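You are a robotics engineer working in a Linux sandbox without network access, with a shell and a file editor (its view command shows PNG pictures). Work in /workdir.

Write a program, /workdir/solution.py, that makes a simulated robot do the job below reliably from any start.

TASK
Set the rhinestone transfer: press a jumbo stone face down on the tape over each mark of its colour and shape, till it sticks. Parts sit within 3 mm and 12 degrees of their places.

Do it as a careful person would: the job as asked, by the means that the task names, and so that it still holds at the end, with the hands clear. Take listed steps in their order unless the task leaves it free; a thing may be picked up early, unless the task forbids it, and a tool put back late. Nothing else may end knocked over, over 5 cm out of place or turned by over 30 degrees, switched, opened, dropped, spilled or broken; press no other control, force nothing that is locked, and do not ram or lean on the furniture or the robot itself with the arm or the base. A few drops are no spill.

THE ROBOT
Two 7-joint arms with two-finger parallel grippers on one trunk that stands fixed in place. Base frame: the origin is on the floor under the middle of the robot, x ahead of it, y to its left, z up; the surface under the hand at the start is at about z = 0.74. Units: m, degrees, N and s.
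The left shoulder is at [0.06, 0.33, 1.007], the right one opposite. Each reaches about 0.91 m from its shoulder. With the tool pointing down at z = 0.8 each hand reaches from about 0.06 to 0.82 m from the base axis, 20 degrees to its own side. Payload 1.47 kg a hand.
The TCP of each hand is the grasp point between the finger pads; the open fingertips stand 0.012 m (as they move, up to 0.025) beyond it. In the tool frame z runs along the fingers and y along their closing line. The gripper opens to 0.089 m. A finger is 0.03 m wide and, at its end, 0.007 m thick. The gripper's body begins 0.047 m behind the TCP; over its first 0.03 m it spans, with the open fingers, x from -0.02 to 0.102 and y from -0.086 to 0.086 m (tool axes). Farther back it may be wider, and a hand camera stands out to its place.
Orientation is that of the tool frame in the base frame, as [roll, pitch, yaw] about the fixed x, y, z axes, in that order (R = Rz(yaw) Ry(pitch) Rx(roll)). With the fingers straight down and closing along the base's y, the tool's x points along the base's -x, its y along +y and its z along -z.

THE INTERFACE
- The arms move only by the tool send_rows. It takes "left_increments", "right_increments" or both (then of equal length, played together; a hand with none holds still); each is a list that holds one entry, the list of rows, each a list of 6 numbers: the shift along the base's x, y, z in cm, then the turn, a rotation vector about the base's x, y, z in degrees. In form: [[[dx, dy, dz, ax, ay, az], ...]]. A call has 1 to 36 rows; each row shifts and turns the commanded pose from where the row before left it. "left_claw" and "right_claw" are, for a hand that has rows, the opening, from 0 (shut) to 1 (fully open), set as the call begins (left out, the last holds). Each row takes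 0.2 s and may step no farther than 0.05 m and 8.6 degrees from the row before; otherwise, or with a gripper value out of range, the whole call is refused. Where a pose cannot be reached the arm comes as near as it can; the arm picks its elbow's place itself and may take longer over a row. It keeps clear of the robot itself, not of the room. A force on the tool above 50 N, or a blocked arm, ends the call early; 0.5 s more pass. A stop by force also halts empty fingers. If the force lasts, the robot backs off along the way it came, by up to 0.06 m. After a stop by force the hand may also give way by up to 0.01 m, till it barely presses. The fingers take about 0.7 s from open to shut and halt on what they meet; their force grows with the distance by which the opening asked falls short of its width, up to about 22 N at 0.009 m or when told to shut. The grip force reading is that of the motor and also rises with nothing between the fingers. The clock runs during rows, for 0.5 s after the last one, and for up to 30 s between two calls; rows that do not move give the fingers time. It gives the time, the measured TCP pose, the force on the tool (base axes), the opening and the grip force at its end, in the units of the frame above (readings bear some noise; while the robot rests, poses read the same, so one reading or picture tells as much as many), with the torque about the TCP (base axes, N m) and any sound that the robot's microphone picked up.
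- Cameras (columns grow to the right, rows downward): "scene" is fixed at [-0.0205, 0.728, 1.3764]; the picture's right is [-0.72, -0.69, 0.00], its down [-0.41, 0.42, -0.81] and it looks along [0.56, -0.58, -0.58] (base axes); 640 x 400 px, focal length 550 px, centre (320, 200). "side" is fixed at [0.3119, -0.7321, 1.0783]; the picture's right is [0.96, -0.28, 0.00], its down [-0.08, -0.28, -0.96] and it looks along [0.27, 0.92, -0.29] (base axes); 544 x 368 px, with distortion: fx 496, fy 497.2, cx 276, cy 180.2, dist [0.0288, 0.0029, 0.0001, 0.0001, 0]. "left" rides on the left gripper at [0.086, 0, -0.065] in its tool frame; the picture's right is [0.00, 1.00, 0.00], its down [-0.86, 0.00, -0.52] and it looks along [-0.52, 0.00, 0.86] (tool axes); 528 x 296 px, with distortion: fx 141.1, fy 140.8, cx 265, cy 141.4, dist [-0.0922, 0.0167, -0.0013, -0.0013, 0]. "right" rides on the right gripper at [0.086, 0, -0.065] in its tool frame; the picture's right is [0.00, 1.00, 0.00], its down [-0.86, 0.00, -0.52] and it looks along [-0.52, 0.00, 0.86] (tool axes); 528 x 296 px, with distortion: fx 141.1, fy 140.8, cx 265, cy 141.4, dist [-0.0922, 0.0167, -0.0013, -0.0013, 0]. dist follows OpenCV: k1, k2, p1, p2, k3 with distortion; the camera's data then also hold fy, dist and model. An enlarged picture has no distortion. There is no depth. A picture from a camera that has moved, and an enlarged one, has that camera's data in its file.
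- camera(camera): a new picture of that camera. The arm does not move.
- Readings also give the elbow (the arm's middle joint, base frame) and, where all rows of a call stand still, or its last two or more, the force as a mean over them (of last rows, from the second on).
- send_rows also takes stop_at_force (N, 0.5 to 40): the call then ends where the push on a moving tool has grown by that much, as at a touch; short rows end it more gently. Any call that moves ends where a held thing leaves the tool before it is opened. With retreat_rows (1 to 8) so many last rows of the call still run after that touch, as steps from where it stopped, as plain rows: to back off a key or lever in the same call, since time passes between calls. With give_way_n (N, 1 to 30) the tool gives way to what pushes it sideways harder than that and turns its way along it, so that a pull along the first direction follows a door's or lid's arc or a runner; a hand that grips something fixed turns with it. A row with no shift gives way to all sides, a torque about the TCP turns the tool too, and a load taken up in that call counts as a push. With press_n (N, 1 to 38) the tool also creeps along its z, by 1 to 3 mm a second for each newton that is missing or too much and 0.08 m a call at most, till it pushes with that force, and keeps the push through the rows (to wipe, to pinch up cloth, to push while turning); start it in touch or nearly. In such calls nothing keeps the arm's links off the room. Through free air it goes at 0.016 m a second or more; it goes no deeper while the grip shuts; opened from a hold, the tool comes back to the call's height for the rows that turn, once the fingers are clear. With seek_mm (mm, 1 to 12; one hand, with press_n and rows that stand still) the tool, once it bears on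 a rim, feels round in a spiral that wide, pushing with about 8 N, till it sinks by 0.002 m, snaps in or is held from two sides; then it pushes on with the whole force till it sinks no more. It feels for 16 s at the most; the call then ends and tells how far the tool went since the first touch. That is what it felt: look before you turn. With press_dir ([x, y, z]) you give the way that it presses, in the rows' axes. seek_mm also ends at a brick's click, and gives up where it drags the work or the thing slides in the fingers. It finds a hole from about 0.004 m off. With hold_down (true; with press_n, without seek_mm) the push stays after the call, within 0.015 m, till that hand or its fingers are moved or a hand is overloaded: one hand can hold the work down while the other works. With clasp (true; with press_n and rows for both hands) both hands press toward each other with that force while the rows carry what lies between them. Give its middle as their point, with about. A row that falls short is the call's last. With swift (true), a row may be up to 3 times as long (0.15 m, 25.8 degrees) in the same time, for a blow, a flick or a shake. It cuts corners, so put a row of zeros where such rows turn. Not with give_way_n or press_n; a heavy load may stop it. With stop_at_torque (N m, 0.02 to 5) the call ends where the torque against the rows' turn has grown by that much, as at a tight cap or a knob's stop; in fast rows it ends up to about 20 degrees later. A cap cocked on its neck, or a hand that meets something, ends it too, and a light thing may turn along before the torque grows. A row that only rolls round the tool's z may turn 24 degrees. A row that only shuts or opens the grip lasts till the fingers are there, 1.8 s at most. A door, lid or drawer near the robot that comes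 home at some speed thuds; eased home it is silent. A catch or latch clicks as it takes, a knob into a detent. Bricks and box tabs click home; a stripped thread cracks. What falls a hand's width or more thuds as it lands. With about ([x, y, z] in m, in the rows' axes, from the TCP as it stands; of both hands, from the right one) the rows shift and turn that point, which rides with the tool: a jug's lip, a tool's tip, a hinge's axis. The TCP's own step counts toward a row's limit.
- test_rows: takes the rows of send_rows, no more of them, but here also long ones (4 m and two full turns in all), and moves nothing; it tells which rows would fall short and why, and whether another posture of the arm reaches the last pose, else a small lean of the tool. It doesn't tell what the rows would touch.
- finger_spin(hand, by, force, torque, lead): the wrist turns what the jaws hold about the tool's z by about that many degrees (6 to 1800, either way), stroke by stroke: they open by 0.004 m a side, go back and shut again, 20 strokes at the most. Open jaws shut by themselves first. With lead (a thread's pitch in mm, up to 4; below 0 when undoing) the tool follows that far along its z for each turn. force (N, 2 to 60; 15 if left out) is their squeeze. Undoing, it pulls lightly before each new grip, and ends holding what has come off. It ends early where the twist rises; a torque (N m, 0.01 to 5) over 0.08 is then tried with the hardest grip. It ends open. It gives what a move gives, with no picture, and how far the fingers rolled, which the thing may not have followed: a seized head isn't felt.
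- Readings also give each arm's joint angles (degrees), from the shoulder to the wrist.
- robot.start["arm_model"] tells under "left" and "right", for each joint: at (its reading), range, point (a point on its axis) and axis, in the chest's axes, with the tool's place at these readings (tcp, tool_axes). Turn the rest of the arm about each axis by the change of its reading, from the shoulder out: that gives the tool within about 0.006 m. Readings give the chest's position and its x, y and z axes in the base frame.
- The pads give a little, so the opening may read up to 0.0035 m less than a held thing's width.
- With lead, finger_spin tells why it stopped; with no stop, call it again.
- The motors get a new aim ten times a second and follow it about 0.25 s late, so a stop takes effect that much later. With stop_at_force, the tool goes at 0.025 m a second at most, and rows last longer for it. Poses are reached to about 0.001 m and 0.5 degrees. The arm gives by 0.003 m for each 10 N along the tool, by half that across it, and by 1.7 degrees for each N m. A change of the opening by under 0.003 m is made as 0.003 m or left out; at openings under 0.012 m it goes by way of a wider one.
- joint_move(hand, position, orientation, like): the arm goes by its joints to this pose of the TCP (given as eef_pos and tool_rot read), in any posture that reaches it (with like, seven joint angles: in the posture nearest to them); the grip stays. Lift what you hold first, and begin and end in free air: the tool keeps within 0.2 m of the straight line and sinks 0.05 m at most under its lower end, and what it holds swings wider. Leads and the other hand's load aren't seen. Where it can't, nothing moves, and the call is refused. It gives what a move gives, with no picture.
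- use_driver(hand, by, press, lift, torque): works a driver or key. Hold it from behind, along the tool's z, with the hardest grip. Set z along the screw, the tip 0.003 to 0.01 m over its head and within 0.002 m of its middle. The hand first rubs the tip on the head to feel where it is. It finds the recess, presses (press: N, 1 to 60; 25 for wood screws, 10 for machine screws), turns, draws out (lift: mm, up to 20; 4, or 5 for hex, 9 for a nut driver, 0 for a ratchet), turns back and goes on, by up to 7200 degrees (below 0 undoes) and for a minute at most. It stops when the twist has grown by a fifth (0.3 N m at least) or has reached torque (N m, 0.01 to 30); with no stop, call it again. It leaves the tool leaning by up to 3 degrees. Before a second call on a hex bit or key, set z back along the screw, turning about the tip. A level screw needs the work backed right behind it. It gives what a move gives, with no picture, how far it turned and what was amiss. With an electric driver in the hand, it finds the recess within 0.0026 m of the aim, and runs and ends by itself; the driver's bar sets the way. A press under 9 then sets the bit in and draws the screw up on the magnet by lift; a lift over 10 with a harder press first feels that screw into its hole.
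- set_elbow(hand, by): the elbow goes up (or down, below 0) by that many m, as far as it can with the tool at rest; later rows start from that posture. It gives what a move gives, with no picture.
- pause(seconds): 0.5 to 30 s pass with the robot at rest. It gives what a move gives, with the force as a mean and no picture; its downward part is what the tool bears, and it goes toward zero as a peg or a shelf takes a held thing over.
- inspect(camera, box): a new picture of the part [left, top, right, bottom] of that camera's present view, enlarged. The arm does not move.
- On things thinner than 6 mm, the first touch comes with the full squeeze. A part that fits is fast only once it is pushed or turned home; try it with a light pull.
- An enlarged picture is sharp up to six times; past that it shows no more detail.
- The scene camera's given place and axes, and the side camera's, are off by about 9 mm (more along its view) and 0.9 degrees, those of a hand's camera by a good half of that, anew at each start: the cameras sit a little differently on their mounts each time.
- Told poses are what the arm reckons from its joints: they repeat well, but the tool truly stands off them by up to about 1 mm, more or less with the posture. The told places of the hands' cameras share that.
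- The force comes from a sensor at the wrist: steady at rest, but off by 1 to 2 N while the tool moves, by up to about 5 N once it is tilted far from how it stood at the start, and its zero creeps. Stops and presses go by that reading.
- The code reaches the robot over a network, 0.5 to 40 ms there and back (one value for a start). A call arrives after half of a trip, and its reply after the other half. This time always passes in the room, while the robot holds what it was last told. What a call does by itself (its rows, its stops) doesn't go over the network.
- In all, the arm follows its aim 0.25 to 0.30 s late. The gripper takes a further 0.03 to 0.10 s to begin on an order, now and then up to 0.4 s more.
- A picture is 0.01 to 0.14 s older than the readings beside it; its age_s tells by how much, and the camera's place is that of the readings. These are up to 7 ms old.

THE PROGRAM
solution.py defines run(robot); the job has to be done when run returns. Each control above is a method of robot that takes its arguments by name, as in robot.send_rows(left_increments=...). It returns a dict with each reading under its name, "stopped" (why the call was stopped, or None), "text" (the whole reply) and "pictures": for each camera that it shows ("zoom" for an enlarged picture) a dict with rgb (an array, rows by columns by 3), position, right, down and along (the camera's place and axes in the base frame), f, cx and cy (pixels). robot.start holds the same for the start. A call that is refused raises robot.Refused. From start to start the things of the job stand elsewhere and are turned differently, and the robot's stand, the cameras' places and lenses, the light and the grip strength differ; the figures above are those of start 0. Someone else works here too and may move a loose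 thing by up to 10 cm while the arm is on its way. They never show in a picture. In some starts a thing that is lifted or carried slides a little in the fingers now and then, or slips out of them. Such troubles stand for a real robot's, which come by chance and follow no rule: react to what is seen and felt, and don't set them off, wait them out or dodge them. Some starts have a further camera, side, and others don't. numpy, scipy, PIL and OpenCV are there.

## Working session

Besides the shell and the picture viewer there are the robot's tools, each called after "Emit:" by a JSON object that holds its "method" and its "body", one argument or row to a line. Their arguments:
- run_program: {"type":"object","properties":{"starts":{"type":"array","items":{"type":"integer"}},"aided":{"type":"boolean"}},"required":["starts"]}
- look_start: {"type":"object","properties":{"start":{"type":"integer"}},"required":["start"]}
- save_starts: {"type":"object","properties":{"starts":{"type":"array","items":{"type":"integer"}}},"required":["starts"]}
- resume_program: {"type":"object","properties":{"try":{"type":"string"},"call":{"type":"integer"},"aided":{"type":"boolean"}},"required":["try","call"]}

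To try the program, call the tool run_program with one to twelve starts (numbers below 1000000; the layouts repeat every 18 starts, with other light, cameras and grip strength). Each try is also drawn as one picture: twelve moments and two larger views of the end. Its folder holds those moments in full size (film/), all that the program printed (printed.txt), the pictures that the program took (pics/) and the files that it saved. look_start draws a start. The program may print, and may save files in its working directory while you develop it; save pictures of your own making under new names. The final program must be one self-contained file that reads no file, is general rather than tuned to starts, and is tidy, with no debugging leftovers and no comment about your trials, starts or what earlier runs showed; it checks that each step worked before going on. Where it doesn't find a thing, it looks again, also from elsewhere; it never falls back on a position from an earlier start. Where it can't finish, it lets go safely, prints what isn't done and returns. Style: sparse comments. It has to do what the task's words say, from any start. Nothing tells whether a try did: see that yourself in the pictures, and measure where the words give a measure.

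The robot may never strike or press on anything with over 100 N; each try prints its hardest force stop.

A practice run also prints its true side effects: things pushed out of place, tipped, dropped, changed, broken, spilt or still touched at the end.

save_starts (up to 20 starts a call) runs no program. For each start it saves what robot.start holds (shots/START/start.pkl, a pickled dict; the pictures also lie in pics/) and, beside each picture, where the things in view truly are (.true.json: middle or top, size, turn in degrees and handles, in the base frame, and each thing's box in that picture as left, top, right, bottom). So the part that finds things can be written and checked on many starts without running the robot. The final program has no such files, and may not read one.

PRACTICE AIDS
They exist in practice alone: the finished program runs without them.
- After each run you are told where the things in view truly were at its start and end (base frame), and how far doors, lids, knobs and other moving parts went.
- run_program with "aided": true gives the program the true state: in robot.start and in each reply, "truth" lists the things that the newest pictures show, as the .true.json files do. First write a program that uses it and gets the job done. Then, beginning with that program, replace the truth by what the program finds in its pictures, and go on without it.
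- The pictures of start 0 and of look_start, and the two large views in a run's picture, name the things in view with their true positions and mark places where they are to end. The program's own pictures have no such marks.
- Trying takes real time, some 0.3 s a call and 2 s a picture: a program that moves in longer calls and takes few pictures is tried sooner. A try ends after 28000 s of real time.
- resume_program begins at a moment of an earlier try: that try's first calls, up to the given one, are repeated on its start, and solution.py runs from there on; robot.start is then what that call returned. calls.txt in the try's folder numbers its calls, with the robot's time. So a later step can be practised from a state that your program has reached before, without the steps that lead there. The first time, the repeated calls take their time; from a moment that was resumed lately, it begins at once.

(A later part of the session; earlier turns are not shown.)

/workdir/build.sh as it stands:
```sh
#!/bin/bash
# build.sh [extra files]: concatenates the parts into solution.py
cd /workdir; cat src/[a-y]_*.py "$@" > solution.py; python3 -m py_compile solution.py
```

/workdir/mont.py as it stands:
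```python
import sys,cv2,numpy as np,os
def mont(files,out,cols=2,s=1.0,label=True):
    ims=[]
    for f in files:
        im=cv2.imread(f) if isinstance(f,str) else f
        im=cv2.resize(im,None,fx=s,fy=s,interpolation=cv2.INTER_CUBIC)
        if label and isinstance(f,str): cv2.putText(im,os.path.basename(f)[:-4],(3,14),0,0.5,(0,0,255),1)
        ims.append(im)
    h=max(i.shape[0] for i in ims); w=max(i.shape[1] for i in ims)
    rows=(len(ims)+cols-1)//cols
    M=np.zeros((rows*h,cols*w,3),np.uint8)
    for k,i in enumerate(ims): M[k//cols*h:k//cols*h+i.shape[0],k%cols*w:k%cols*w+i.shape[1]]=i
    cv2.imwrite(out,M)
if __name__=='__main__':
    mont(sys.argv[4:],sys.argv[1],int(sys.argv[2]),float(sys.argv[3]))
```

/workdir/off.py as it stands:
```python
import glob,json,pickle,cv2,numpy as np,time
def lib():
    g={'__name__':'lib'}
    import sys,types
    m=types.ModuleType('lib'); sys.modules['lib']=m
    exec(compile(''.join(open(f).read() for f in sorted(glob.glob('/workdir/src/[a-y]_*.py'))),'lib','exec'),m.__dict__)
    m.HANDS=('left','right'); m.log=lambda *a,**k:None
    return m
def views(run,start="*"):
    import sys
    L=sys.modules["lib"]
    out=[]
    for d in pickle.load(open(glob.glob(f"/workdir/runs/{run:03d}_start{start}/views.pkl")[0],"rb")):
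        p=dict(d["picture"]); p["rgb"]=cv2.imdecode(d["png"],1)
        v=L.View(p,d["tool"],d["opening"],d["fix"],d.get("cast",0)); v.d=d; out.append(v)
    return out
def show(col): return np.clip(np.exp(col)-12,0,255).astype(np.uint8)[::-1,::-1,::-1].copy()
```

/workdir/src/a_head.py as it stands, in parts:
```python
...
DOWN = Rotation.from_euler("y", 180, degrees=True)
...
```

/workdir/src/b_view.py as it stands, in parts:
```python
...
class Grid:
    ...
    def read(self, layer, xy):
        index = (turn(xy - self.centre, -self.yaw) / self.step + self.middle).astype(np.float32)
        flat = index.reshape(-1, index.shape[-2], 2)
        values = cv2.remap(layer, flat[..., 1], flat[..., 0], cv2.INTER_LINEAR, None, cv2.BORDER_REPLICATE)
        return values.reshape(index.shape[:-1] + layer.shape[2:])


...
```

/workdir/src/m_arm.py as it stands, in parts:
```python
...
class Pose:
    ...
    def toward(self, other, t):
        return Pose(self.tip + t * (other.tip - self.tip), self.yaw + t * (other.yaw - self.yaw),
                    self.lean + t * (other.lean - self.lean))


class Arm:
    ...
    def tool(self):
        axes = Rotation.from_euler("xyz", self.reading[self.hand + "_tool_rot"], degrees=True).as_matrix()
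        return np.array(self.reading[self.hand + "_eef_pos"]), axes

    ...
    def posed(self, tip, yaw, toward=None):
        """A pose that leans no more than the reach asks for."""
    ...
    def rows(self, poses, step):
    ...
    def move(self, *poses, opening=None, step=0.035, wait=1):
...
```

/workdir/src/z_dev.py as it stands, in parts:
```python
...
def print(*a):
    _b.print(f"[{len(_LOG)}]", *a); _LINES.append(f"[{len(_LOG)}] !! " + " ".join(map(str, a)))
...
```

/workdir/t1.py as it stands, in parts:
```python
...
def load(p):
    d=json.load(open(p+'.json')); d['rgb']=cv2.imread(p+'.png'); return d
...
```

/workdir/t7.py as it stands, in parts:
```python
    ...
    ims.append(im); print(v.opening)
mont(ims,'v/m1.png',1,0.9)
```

```bash
cd /workdir; for s in 0 1; do echo == $s; grep -B5 -A2 '!!' runs/017_start$s/log.txt | cut -c1-250 | head -32; done; head -5 runs/017_start2/calls.txt
```

```text
== 0
[71] hover mark=[0.2, 0.1] score=[0.79, 0.58] held=[0.2, -0.5] angle=20.3
[71] lay dz=0.0 arm=[-0.0, 0.1] miss=[-0.0, 0.1] f=0.2
[71] press f=8.7 idle=-0.2 z=-0.7 xy=[0.1, -0.1]
[73] check err=[0.1, 0.1] angle=-89.8 score=0.52
[75] take l blue round n=4.0 xy=[480.3, 487.6] z=749.0 yaw=40.0 ahead=-6.0 direct=1.0 t=218.9
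[76] !! Trying again: the fingers did not get hold of a blue round stone.
[78] take l blue round n=4.0 xy=[565.3, 288.4] z=753.2 yaw=16.0 ahead=-6.0 direct=1.0 t=232.5
[81] hover mark=[-0.1, 1.5] score=[0.76, 0.53] held=[-0.6, -0.9] angle=-72.0
--
[104] hover mark=[0.1, 0.1] score=[0.79, 0.52] held=[0.4, 0.5] angle=-172.0
[106] hover mark=[0.3, 1.1] score=[0.81, 0.51] held=[-0.6, -0.5] angle=171.8
[106] lay dz=0.1 arm=[0.7, -1.1] miss=[0.6, -1.0] f=0.7
[106] press f=8.5 idle=-0.1 z=-0.9 xy=[1.0, -0.4]
[108] check err=[-1.1, -0.9] angle=-89.7 score=0.59
[110] !! Trying again: a blue round stone is not where it was.
[112] take l blue round n=8.0 xy=[823.1, 318.2] z=749.0 yaw=20.0 ahead=-4.0 direct=0.0 t=388.7
[115] take l blue round n=8.0 xy=[383.4, 99.3] z=749.0 yaw=344.0 ahead=-6.0 direct=1.0 t=414.9
--
[231] hover mark=[-0.4, -0.2] score=[0.61, 0.47] held=[-0.3, 0.2] angle=-1.2
[231] lay dz=0.1 arm=[0.8, -0.5] miss=[0.7, -0.4] f=0.5
[231] press f=7.9 idle=0.2 z=-0.8 xy=[0.7, 0.2]
[233] check err=[-0.4, -0.8] angle=0.5 score=0.69
[276] review err=[0.4, 0.9, 0.5, 0.4, 0.7, 1.1, 0.8, 0.8, 0.9, 1.7, 0.6, 1.3, 0.4, 0.3, 0.8, 0.2, 1.3, 1.2, 0.9, 1.0] angle=[-5.2, 0.3]
[276] !! All 20 stones are set.
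[279] !! Traceback (most recent call last):
  File "solution.py", line 1161, in run
    if "after" in globals(): after(robot, _JOB[0])
== 1
[75] take l blue round n=4.0 xy=[517.8, 262.4] z=753.2 yaw=12.0 ahead=-6.0 direct=1.0 t=221.8
[78] hover mark=[0.1, 0.3] score=[0.86, 0.46] held=[-0.6, 0.0] angle=-71.5
[78] lay dz=-0.9 arm=[-0.1, 0.2] miss=[-0.2, -0.7] f=0.4
[78] press f=8.2 idle=0.0 z=-1.7 xy=[0.5, 0.3]
[80] check err=[-2.2, 2.6] angle=-89.9 score=0.57
[80] !! A blue round stone is 3.4 mm and 0 degrees off.
[82] take l blue round n=4.0 xy=[564.2, -23.2] z=761.0 yaw=84.0 ahead=-6.0 direct=1.0 t=258.4
[85] hover mark=[0.0, 0.2] score=[0.86, 0.47] held=[-0.6, -0.4] angle=-3.9
--
[133] hover mark=[0.1, -0.1] score=[0.85, 0.61] held=[-0.3, -0.6] angle=0.1
[133] lay dz=0.2 arm=[-0.3, 0.2] miss=[-0.1, 0.2] f=-0.1
[133] press f=9.0 idle=-0.7 z=-0.7 xy=[0.5, -0.2]
[135] check err=[0.1, -0.1] angle=-90.0 score=0.74
[137] take r orange round n=11.0 xy=[418.4, -268.6] z=749.0 yaw=352.0 ahead=-2.0 direct=1.0 t=572.5
[138] !! Trying again: a orange round stone is not where it was.
[140] take r orange round n=11.0 xy=[434.1, -46.2] z=749.0 yaw=16.0 ahead=-2.0 direct=1.0 t=578.7
[143] hover mark=[0.0, -0.2] score=[0.84, 0.63] held=[0.5, -0.4] angle=16.4
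--
[175] take r orange round n=16.0 xy=[752.9, -348.3] z=749.0 yaw=324.0 ahead=4.0 direct=1.0 t=746.6
[178] hover mark=[0.1, 0.0] score=[0.86, 0.61] held=[-0.5, 1.9] angle=52.0
[178] lay dz=-0.1 arm=[-0.3, 0.3] miss=[-0.3, 0.4] f=-0.1
[178] press f=7.4 idle=0.1 z=-0.6 xy=[0.7, 0.2]
[180] check err=[0.4, 0.5] angle=-90.0 score=0.79
[183] !! Trying again: a orange round stone is not where it was.
[216] survey gd5(755,212,0) gd2(701,1,0) od2(597,-148,12) od3(572,-129,4) od2(538,-144,18) od1(600,-133,12) od1(566,-148,12) od1(560,-126,12) or2(384,-358,0) pr5(601,-290,4) pr3(679,105,5) pr6(530,-329,4)
[218] take r orange round n=17.0 xy=[383.8, -358.1] z=749.0 yaw=336.0 ahead=4.0 direct=1.0 t=827.1
--
[235] hover mark=[-0.2, -0.1] score=[0.58, 0.55] held=[-0.6, 0.3] angle=0.3
[235] lay dz=0.2 arm=[0.5, 0.3] miss=[0.5, 0.5] f=1.0
[235] press f=7.2 idle=0.2 z=-1.9 xy=[0.2, -0.1]
[237] check err=[1.0, -0.2] angle=0.5 score=0.72
[280] review err=[0.5, 0.6, 0.4, 0.5, 0.7, 1.4, 1.1, 1.2, 0.4, 0.9, 0.6, 0.7, 0.6, 0.8, 1.0, 0.4, 0.6, 0.7, 1.2, 1.1] angle=[0.0, 0.3]
1 2.6 s send_rows
2 4.0 s joint_move
3 6.8 s send_rows
4 8.8 s joint_move
5 12.7 s send_rows
```

View /workdir/runs/017_start2/film.png

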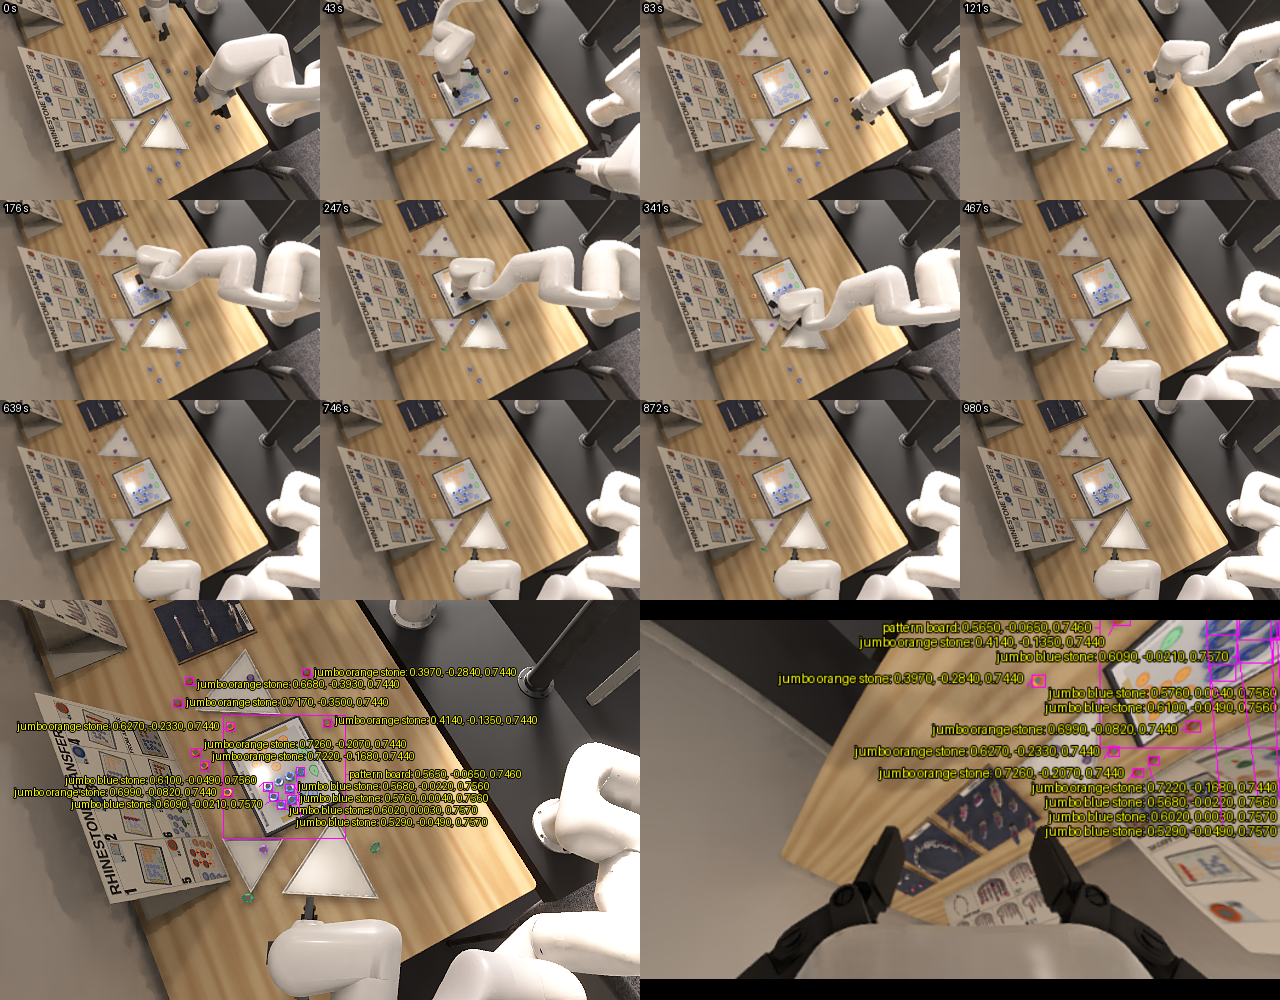

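```bash
cd /workdir; sed -n 38,43p runs/017_start2/log.txt; awk '$2>352 && $2<392' runs/017_start2/calls.txt | tr '\n' ';'; echo; sed -n 17,21p runs/017_start13/log.txt;  awk '$2>192 && $2<225' runs/017_start13/calls.txt | tr '\n' ';'; python3 - <<'E'
from off import *
np.set_printoptions(suppress=True,precision=3,linewidth=200)
L=lib()
from scipy.spatial.transform import Rotation as R
for s,ks in ((2,range(94,101)),(13,range(66,71))):
    V=views(17,s)
    for k in ks:
        v=V[k]; print(s,k,v.d['stack'][2],v.d['t'],v.tool[0],(R.from_matrix(v.tool[1])*L.DOWN.inv()).as_euler('xyz',degrees=True).round())
import pickle
d=pickle.load(open('shots/2/start.pkl','rb')); print(d['arm_model']['left']['range'])
E
```

```text
[96] take l blue round n=7.0 xy=[592.5, 106.6] z=749.0 yaw=120.0 ahead=2.0 direct=1.0 t=331.6
[99] hover mark=[0.3, 0.1] score=[0.66, 0.39] held=[1.2, -0.5] angle=-168.0
[99] lay dz=0.1 arm=[0.0, 0.9] miss=[0.0, 0.8] f=0.8
[99] press f=8.3 idle=0.3 z=-0.7 xy=[0.6, 0.6]
[101] check err=[1.1, 0.5] angle=-89.8 score=0.57
[101] !! Trying again: the left arm did not get to [0.689 0.301 0.83 ].
273 354.4 s send_rows;274 355.5 s send_rows;275 356.9 s send_rows;276 358.1 s send_rows;277 359.2 s send_rows;278 362.0 s send_rows;279 363.3 s send_rows;280 365.1 s send_rows;281 366.1 s send_rows;282 367.0 s send_rows;283 367.1 s camera;284 367.1 s inspect;285 374.7 s send_rows;286 375.7 s send_rows;287 378.9 s send_rows;288 380.4 s send_rows;289 381.4 s send_rows;290 382.4 s send_rows;291 383.2 s send_rows;292 384.1 s send_rows;293 385.1 s send_rows;294 385.9 s send_rows;295 386.9 s send_rows;296 387.9 s send_rows;297 388.6 s send_rows;298 389.6 s send_rows;299 390.6 s send_rows;300 391.4 s send_rows;
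[68] take l blue round n=3.0 xy=[564.4, 314.6] z=749.0 yaw=16.0 ahead=-4.0 direct=1.0 t=192.2
[71] hover mark=[0.4, 0.0] score=[0.77, 0.49] held=[-0.0, -0.3] angle=15.5
[71] lay dz=0.8 arm=[0.1, 0.5] miss=[1.0, 0.3] f=0.8
[71] press f=7.4 idle=0.0 z=0.5 xy=[0.7, -0.2]
[71] !! Trying again: the left arm did not get to [ 0.722 -0.004  0.785].
153 192.2 s send_rows;154 192.2 s inspect;155 193.8 s send_rows;156 193.8 s inspect;157 195.2 s send_rows;158 197.8 s send_rows;159 199.4 s send_rows;160 200.9 s send_rows;161 203.9 s send_rows;162 204.0 s camera;163 204.0 s inspect;164 205.2 s send_rows;165 210.3 s send_rows;166 211.4 s send_rows;167 213.0 s send_rows;168 214.1 s send_rows;169 215.3 s send_rows;170 217.3 s send_rows;171 218.7 s send_rows;172 220.4 s send_rows;173 221.6 s send_rows;174 222.6 s send_rows;175 223.7 s send_rows;176 224.7 s send_rows;2 94 examine 330.0 [0.589 0.065 0.854] [0. 0. 2.]
2 95 examine 331.6 [0.586 0.146 0.854] [0. 0. 2.]
2 96 take 335.8 [0.594 0.105 0.81 ] [  0.   0. 120.]
2 97 line_up 348.1 [ 0.609 -0.021  0.81 ] [ -0.   0. -72.]
2 98 line_up 348.1 [ 0.609 -0.021  0.81 ] [ -0.   0. -72.]
2 99 set_held 367.0 [ 0.609 -0.021  0.808] [ -0.   0. -72.]
2 100 set_held 367.0 [ 0.609 -0.021  0.808] [ -0.   0. -72.]
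13 66 examine 190.6 [0.576 0.277 0.853] [ 0. -0. 23.]
13 67 examine 192.2 [0.545 0.35  0.854] [ 0.  0. 23.]
13 68 take 193.8 [0.569 0.315 0.809] [ 0. -0. 16.]
13 69 line_up 203.9 [0.712 0.002 0.809] [-3. -4.  0.]
13 70 line_up 203.9 [0.712 0.002 0.809] [-3. -4.  0.]
[[-175.0, 175.0], [-116.0, 118.0], [-175.0, 175.0], [-3.0, 181.0], [-175.0, 175.0], [-95.0, 178.0], [-175.0, 175.0]]
```

```bash
cd /workdir; cat > src/zz_x.py <<'E'


def run(robot):
    arm = Arm(robot, "left")
    def show(tag=""):
        p = arm.pose
        extra = [t for t in arm.reading['text'].split('\n') if not t.startswith(('left', 'right', 'chest', 't:'))]
        _b.print(tag, p.tip.round(3), round(p.yaw), round(arm.aim.yaw), np.round(arm.reading["left_joint angles"]).astype(int).tolist(), str(extra)[:150])
    show()
    goal = arm.posed(np.array([0.689, 0.301, 0.83]), 20)
    start = arm.aim
    for t in np.linspace(0, 1, 9)[1:]:
        try:
            arm.move(start.toward(goal, t))
        except Trouble as e:
            _b.print(e)
        show(round(t, 2))
E
./build.sh src/z_dev.py src/zz_x.py
```

```text
(no output)
```

Emit:
{"method": "resume_program", "body": {
  "try": "017_start2",
  "call": 282,
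  "aided": true
}}

```text
start 2: the program crashed; ended at 367 s after 0 calls; force stops 0; side effects: none; picture: runs/018_start2/film.png
truly, at the start (base frame, m): pattern board middle [0.565, -0.065, 0.746], turned -90.0 degrees; jumbo orange stone middle [0.699, -0.082, 0.744], turned -83.0 degrees; jumbo orange stone middle [0.722, -0.168, 0.744], turned 108.0 degrees; jumbo orange stone middle [0.726, -0.207, 0.744], turned 100.0 degrees; jumbo orange stone middle [0.627, -0.233, 0.744], turned 14.0 degrees; jumbo orange stone middle [0.668, -0.393, 0.744], turned 31.0 degrees; jumbo orange stone middle [0.397, -0.284, 0.744], turned 11.0 degrees; jumbo orange stone middle [0.717, -0.35, 0.744], turned 16.0 degrees; jumbo orange stone middle [0.414, -0.135, 0.744], turned 171.0 degrees; jumbo blue stone middle [0.593, 0.106, 0.744], turned -25.0 degrees; jumbo blue stone middle [0.533, 0.11, 0.748], turned -40.0 degrees; jumbo blue stone middle [0.55, 0.274, 0.744], turned 134.0 degrees; jumbo blue stone middle [0.578, 0.316, 0.744], turned -158.0 degrees; jumbo blue stone middle [0.691, 0.28, 0.744], turned -29.0 degrees; jumbo blue stone middle [0.417, -0.082, 0.744], turned 119.0 degrees; jumbo blue stone middle [0.347, -0.035, 0.744], turned 19.0 degrees
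truly, at the end (base frame, m): pattern board middle [0.565, -0.065, 0.746], turned -90.0 degrees; jumbo orange stone middle [0.699, -0.082, 0.744], turned -83.0 degrees; jumbo orange stone middle [0.722, -0.168, 0.744], turned 108.0 degrees; jumbo orange stone middle [0.726, -0.207, 0.744], turned 100.0 degrees; jumbo orange stone middle [0.627, -0.233, 0.744], turned 14.0 degrees; jumbo orange stone middle [0.668, -0.393, 0.744], turned 31.0 degrees; jumbo orange stone middle [0.397, -0.284, 0.744], turned 11.0 degrees; jumbo orange stone middle [0.717, -0.35, 0.744], turned 16.0 degrees; jumbo orange stone middle [0.414, -0.135, 0.744], turned 171.0 degrees; jumbo blue stone middle [0.609, -0.021, 0.757], turned 143.0 degrees; jumbo blue stone middle [0.576, 0.004, 0.756], turned 28.0 degrees; jumbo blue stone middle [0.61, -0.049, 0.756], turned 63.0 degrees; jumbo blue stone middle [0.568, -0.022, 0.756], turned -84.0 degrees; jumbo blue stone middle [0.691, 0.28, 0.744], turned -29.0 degrees; jumbo blue stone middle [0.602, 0.003, 0.757], turned 147.0 degrees; jumbo blue stone middle [0.529, -0.049, 0.757], turned 51.0 degrees
Traceback (most recent call last):
  File "solution.py", line 1171, in run
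    arm = Arm(robot, "left")
  File "solution.py", line 543, in __init__
    self.lens, self.start_tool = robot.start["pictures"][hand], self.tool
                                 ~~~~~~~~~~~~~~~~~~~~~~~^^^^^^
KeyError: 'left'
```

```bash
cd /workdir; sed -i 's/^    arm = Arm(robot, "left")/    robot.start["pictures"] = {"left": None}\n    arm = Arm(robot, "left"); arm.aim.yaw = 288/' src/zz_x.py; ./build.sh src/z_dev.py src/zz_x.py
```

```text
(no output)
```

Emit:
{"method": "resume_program", "body": {
  "try": "017_start2",
  "call": 282,
  "aided": true
}}

```text
start 2: the program ran to its end; ended at 381 s after 8 calls; force stops 0; side effects: none; picture: runs/019_start2/film.png
truly, at the start (base frame, m): pattern board middle [0.565, -0.065, 0.746], turned -90.0 degrees; jumbo orange stone middle [0.699, -0.082, 0.744], turned -83.0 degrees; jumbo orange stone middle [0.722, -0.168, 0.744], turned 108.0 degrees; jumbo orange stone middle [0.726, -0.207, 0.744], turned 100.0 degrees; jumbo orange stone middle [0.627, -0.233, 0.744], turned 14.0 degrees; jumbo orange stone middle [0.668, -0.393, 0.744], turned 31.0 degrees; jumbo orange stone middle [0.397, -0.284, 0.744], turned 11.0 degrees; jumbo orange stone middle [0.717, -0.35, 0.744], turned 16.0 degrees; jumbo orange stone middle [0.414, -0.135, 0.744], turned 171.0 degrees; jumbo blue stone middle [0.593, 0.106, 0.744], turned -25.0 degrees; jumbo blue stone middle [0.533, 0.11, 0.748], turned -40.0 degrees; jumbo blue stone middle [0.55, 0.274, 0.744], turned 134.0 degrees; jumbo blue stone middle [0.578, 0.316, 0.744], turned -158.0 degrees; jumbo blue stone middle [0.691, 0.28, 0.744], turned -29.0 degrees; jumbo blue stone middle [0.417, -0.082, 0.744], turned 119.0 degrees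; jumbo blue stone middle [0.347, -0.035, 0.744], turned 19.0 degrees
truly, at the end (base frame, m): pattern board middle [0.565, -0.065, 0.746], turned -90.0 degrees; jumbo orange stone middle [0.699, -0.082, 0.744], turned -83.0 degrees; jumbo orange stone middle [0.722, -0.168, 0.744], turned 108.0 degrees; jumbo orange stone middle [0.726, -0.207, 0.744], turned 100.0 degrees; jumbo orange stone middle [0.627, -0.233, 0.744], turned 14.0 degrees; jumbo orange stone middle [0.668, -0.393, 0.744], turned 31.0 degrees; jumbo orange stone middle [0.397, -0.284, 0.744], turned 11.0 degrees; jumbo orange stone middle [0.717, -0.35, 0.744], turned 16.0 degrees; jumbo orange stone middle [0.414, -0.135, 0.744], turned 171.0 degrees; jumbo blue stone middle [0.609, -0.021, 0.757], turned 143.0 degrees; jumbo blue stone middle [0.576, 0.004, 0.756], turned 28.0 degrees; jumbo blue stone middle [0.61, -0.049, 0.756], turned 63.0 degrees; jumbo blue stone middle [0.568, -0.022, 0.756], turned -84.0 degrees; jumbo blue stone middle [0.691, 0.28, 0.744], turned -29.0 degrees; jumbo blue stone middle [0.602, 0.003, 0.757], turned 147.0 degrees; jumbo blue stone middle [0.529, -0.049, 0.757], turned 51.0 degrees
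 [ 0.609 -0.021  0.783] 288 288 [49, 48, -24, 77, 20, 59, 130] []
0.12 [0.619 0.02  0.789] 254 254 [42, 44, -18, 82, 15, 57, 95] []
0.25 [0.629 0.06  0.795] 221 221 [35, 40, -12, 85, 9, 56, 61] []
0.38 [0.639 0.1   0.801] 187 187 [27, 38, -6, 87, 4, 55, 26] []
0.5 [0.649 0.141 0.807] 154 154 [18, 37, 0, 88, 0, 55, -8] []
0.62 [0.66  0.18  0.814] 120 120 [10, 36, 5, 88, -4, 56, -43] []
0.75 [0.669 0.22  0.819] 87 87 [2, 36, 11, 88, -8, 57, -78] []
0.88 [0.679 0.261 0.825] 53 53 [-6, 38, 17, 85, -12, 59, -113] []
1.0 [0.689 0.301 0.83 ] 20 20 [-14, 39, 23, 83, -16, 61, -148] []
```

```bash
cd /workdir; python3 - <<'E'
s=open('src/zz_x.py').read()
s=s[:s.index("    for t in np.linspace")]+'''    rows = arm.rows([goal], 0.035)
    _b.print(len(rows), str(robot.test_rows(left_increments=[np.array(rows).tolist()])["text"])[:600])
    try:
        arm.move(start, goal)
    except Trouble as e:
        _b.print(e)
    show()
    _b.print(arm.reading["text"][:400])
'''
open('src/zz_x.py','w').write(s)
E
./build.sh src/z_dev.py src/zz_x.py
```

```text
(no output)
```

Emit:
{"method": "resume_program", "body": {
  "try": "017_start2",
  "call": 282,
  "aided": true
}}

```text
start 2: the program ran to its end; ended at 375 s after 2 calls; force stops 0; side effects: none; picture: runs/020_start2/film.png
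truly, at the start (base frame, m): pattern board middle [0.565, -0.065, 0.746], turned -90.0 degrees; jumbo orange stone middle [0.699, -0.082, 0.744], turned -83.0 degrees; jumbo orange stone middle [0.722, -0.168, 0.744], turned 108.0 degrees; jumbo orange stone middle [0.726, -0.207, 0.744], turned 100.0 degrees; jumbo orange stone middle [0.627, -0.233, 0.744], turned 14.0 degrees; jumbo orange stone middle [0.668, -0.393, 0.744], turned 31.0 degrees; jumbo orange stone middle [0.397, -0.284, 0.744], turned 11.0 degrees; jumbo orange stone middle [0.717, -0.35, 0.744], turned 16.0 degrees; jumbo orange stone middle [0.414, -0.135, 0.744], turned 171.0 degrees; jumbo blue stone middle [0.593, 0.106, 0.744], turned -25.0 degrees; jumbo blue stone middle [0.533, 0.11, 0.748], turned -40.0 degrees; jumbo blue stone middle [0.55, 0.274, 0.744], turned 134.0 degrees; jumbo blue stone middle [0.578, 0.316, 0.744], turned -158.0 degrees; jumbo blue stone middle [0.691, 0.28, 0.744], turned -29.0 degrees; jumbo blue stone middle [0.417, -0.082, 0.744], turned 119.0 degrees; jumbo blue stone middle [0.347, -0.035, 0.744], turned 19.0 degrees
truly, at the end (base frame, m): pattern board middle [0.565, -0.065, 0.746], turned -90.0 degrees; jumbo orange stone middle [0.699, -0.082, 0.744], turned -83.0 degrees; jumbo orange stone middle [0.722, -0.168, 0.744], turned 108.0 degrees; jumbo orange stone middle [0.726, -0.207, 0.744], turned 100.0 degrees; jumbo orange stone middle [0.627, -0.233, 0.744], turned 14.0 degrees; jumbo orange stone middle [0.668, -0.393, 0.744], turned 31.0 degrees; jumbo orange stone middle [0.397, -0.284, 0.744], turned 11.0 degrees; jumbo orange stone middle [0.717, -0.35, 0.744], turned 16.0 degrees; jumbo orange stone middle [0.414, -0.135, 0.744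], turned 171.0 degrees; jumbo blue stone middle [0.609, -0.021, 0.757], turned 143.0 degrees; jumbo blue stone middle [0.576, 0.004, 0.756], turned 28.0 degrees; jumbo blue stone middle [0.61, -0.049, 0.756], turned 63.0 degrees; jumbo blue stone middle [0.568, -0.022, 0.756], turned -84.0 degrees; jumbo blue stone middle [0.691, 0.28, 0.744], turned -29.0 degrees; jumbo blue stone middle [0.602, 0.003, 0.757], turned 147.0 degrees; jumbo blue stone middle [0.529, -0.049, 0.757], turned 51.0 degrees
 [ 0.609 -0.021  0.783] 288 288 [49, 48, -24, 77, 20, 59, 130] []
34 every row is in reach
the left arm did not get to [0.689 0.301 0.83 ]
 [0.688 0.302 0.831] 380 380 [-14, 39, 23, 83, -16, 61, -149] []
t: 374.9
left_eef_pos: [0.6877, 0.3025, 0.8559]
left_tool_rot: [-179.9, -0.1, -160.3]
left_wrist_force: [-0.5, -0.6, 0.3]
left_ft_torque: [0.09, -0.07, -0.01]
left_opening: 0.0301
left_gripper_force: 0.0
left_joint angles: [-14.3, 39.1, 22.7, 83.2, -16.0, 61.0, -148.7]
left_elbow: [0.2801, 0.3647, 1.204]
right_eef_pos: [0.38, -0.4507, 1.0247]
right_tool_rot: [-180.0, 0.1, 134.6]
right_wrist_force:
```

```bash
cd /workdir; sed -n 104,113p runs/017_start13/log.txt; cat > t8.py <<'E'
from off import *
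from mont import mont
import sys
np.set_printoptions(suppress=True,precision=4,linewidth=200)
L=lib(); ims=[]
cache={}
for a in sys.argv[2:]:
    r,s,k=map(int,a.split(','))
    if (r,s) not in cache: cache={(r,s):views(r,s)}
    v=cache[r,s][k]
    im=v.picture['rgb'][::-1,::-1,::-1].copy(); f=min(400/im.shape[1],300/im.shape[0]); im=cv2.resize(im,None,fx=f,fy=f,interpolation=cv2.INTER_AREA)
    im=cv2.copyMakeBorder(im,0,300-im.shape[0],0,400-im.shape[1],0)
    cv2.putText(im,f"{a} {v.d['stack'][2]}",(3,14),0,0.5,(0,255,255),1); ims.append(im)
mont(ims,'v/m1.png',int(sys.argv[1]),1)
E
python3 t8.py 4 17,13,215 17,13,216 17,13,299 17,0,73 17,0,74 17,0,75 17,0,108 17,0,109 17,1,75 17,1,77 17,1,79 17,1,137
```

```text
[217] take l green drop n=18.0 xy=[823.6, 222.9] z=749.0 yaw=312.0 ahead=8.0 direct=0.0 t=879.4
[217] !! Trying again: the left arm did not get to [0.814 0.228 0.785].
[217] !! Trying again: the left arm did not get to [0.807 0.26  0.83 ].
[217] !! Trying again: the left arm did not get to [0.807 0.26  0.83 ].
[217] !! Trying again: the left arm did not get to [0.4  0.46 1.  ].
[217] !! Trying again: the left arm did not get to [0.372 0.392 1.   ].
[217] !! Trying again: the left arm did not get to [0.44 0.42 1.  ].
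[217] !! Trying again: the left arm did not get to [0.372 0.448 1.   ].
[217] !! Trying again: the left arm did not get to [0.4  0.38 1.  ].
[221] !! Trying again: the left arm did not get to [0.688 0.428 1.   ].
```

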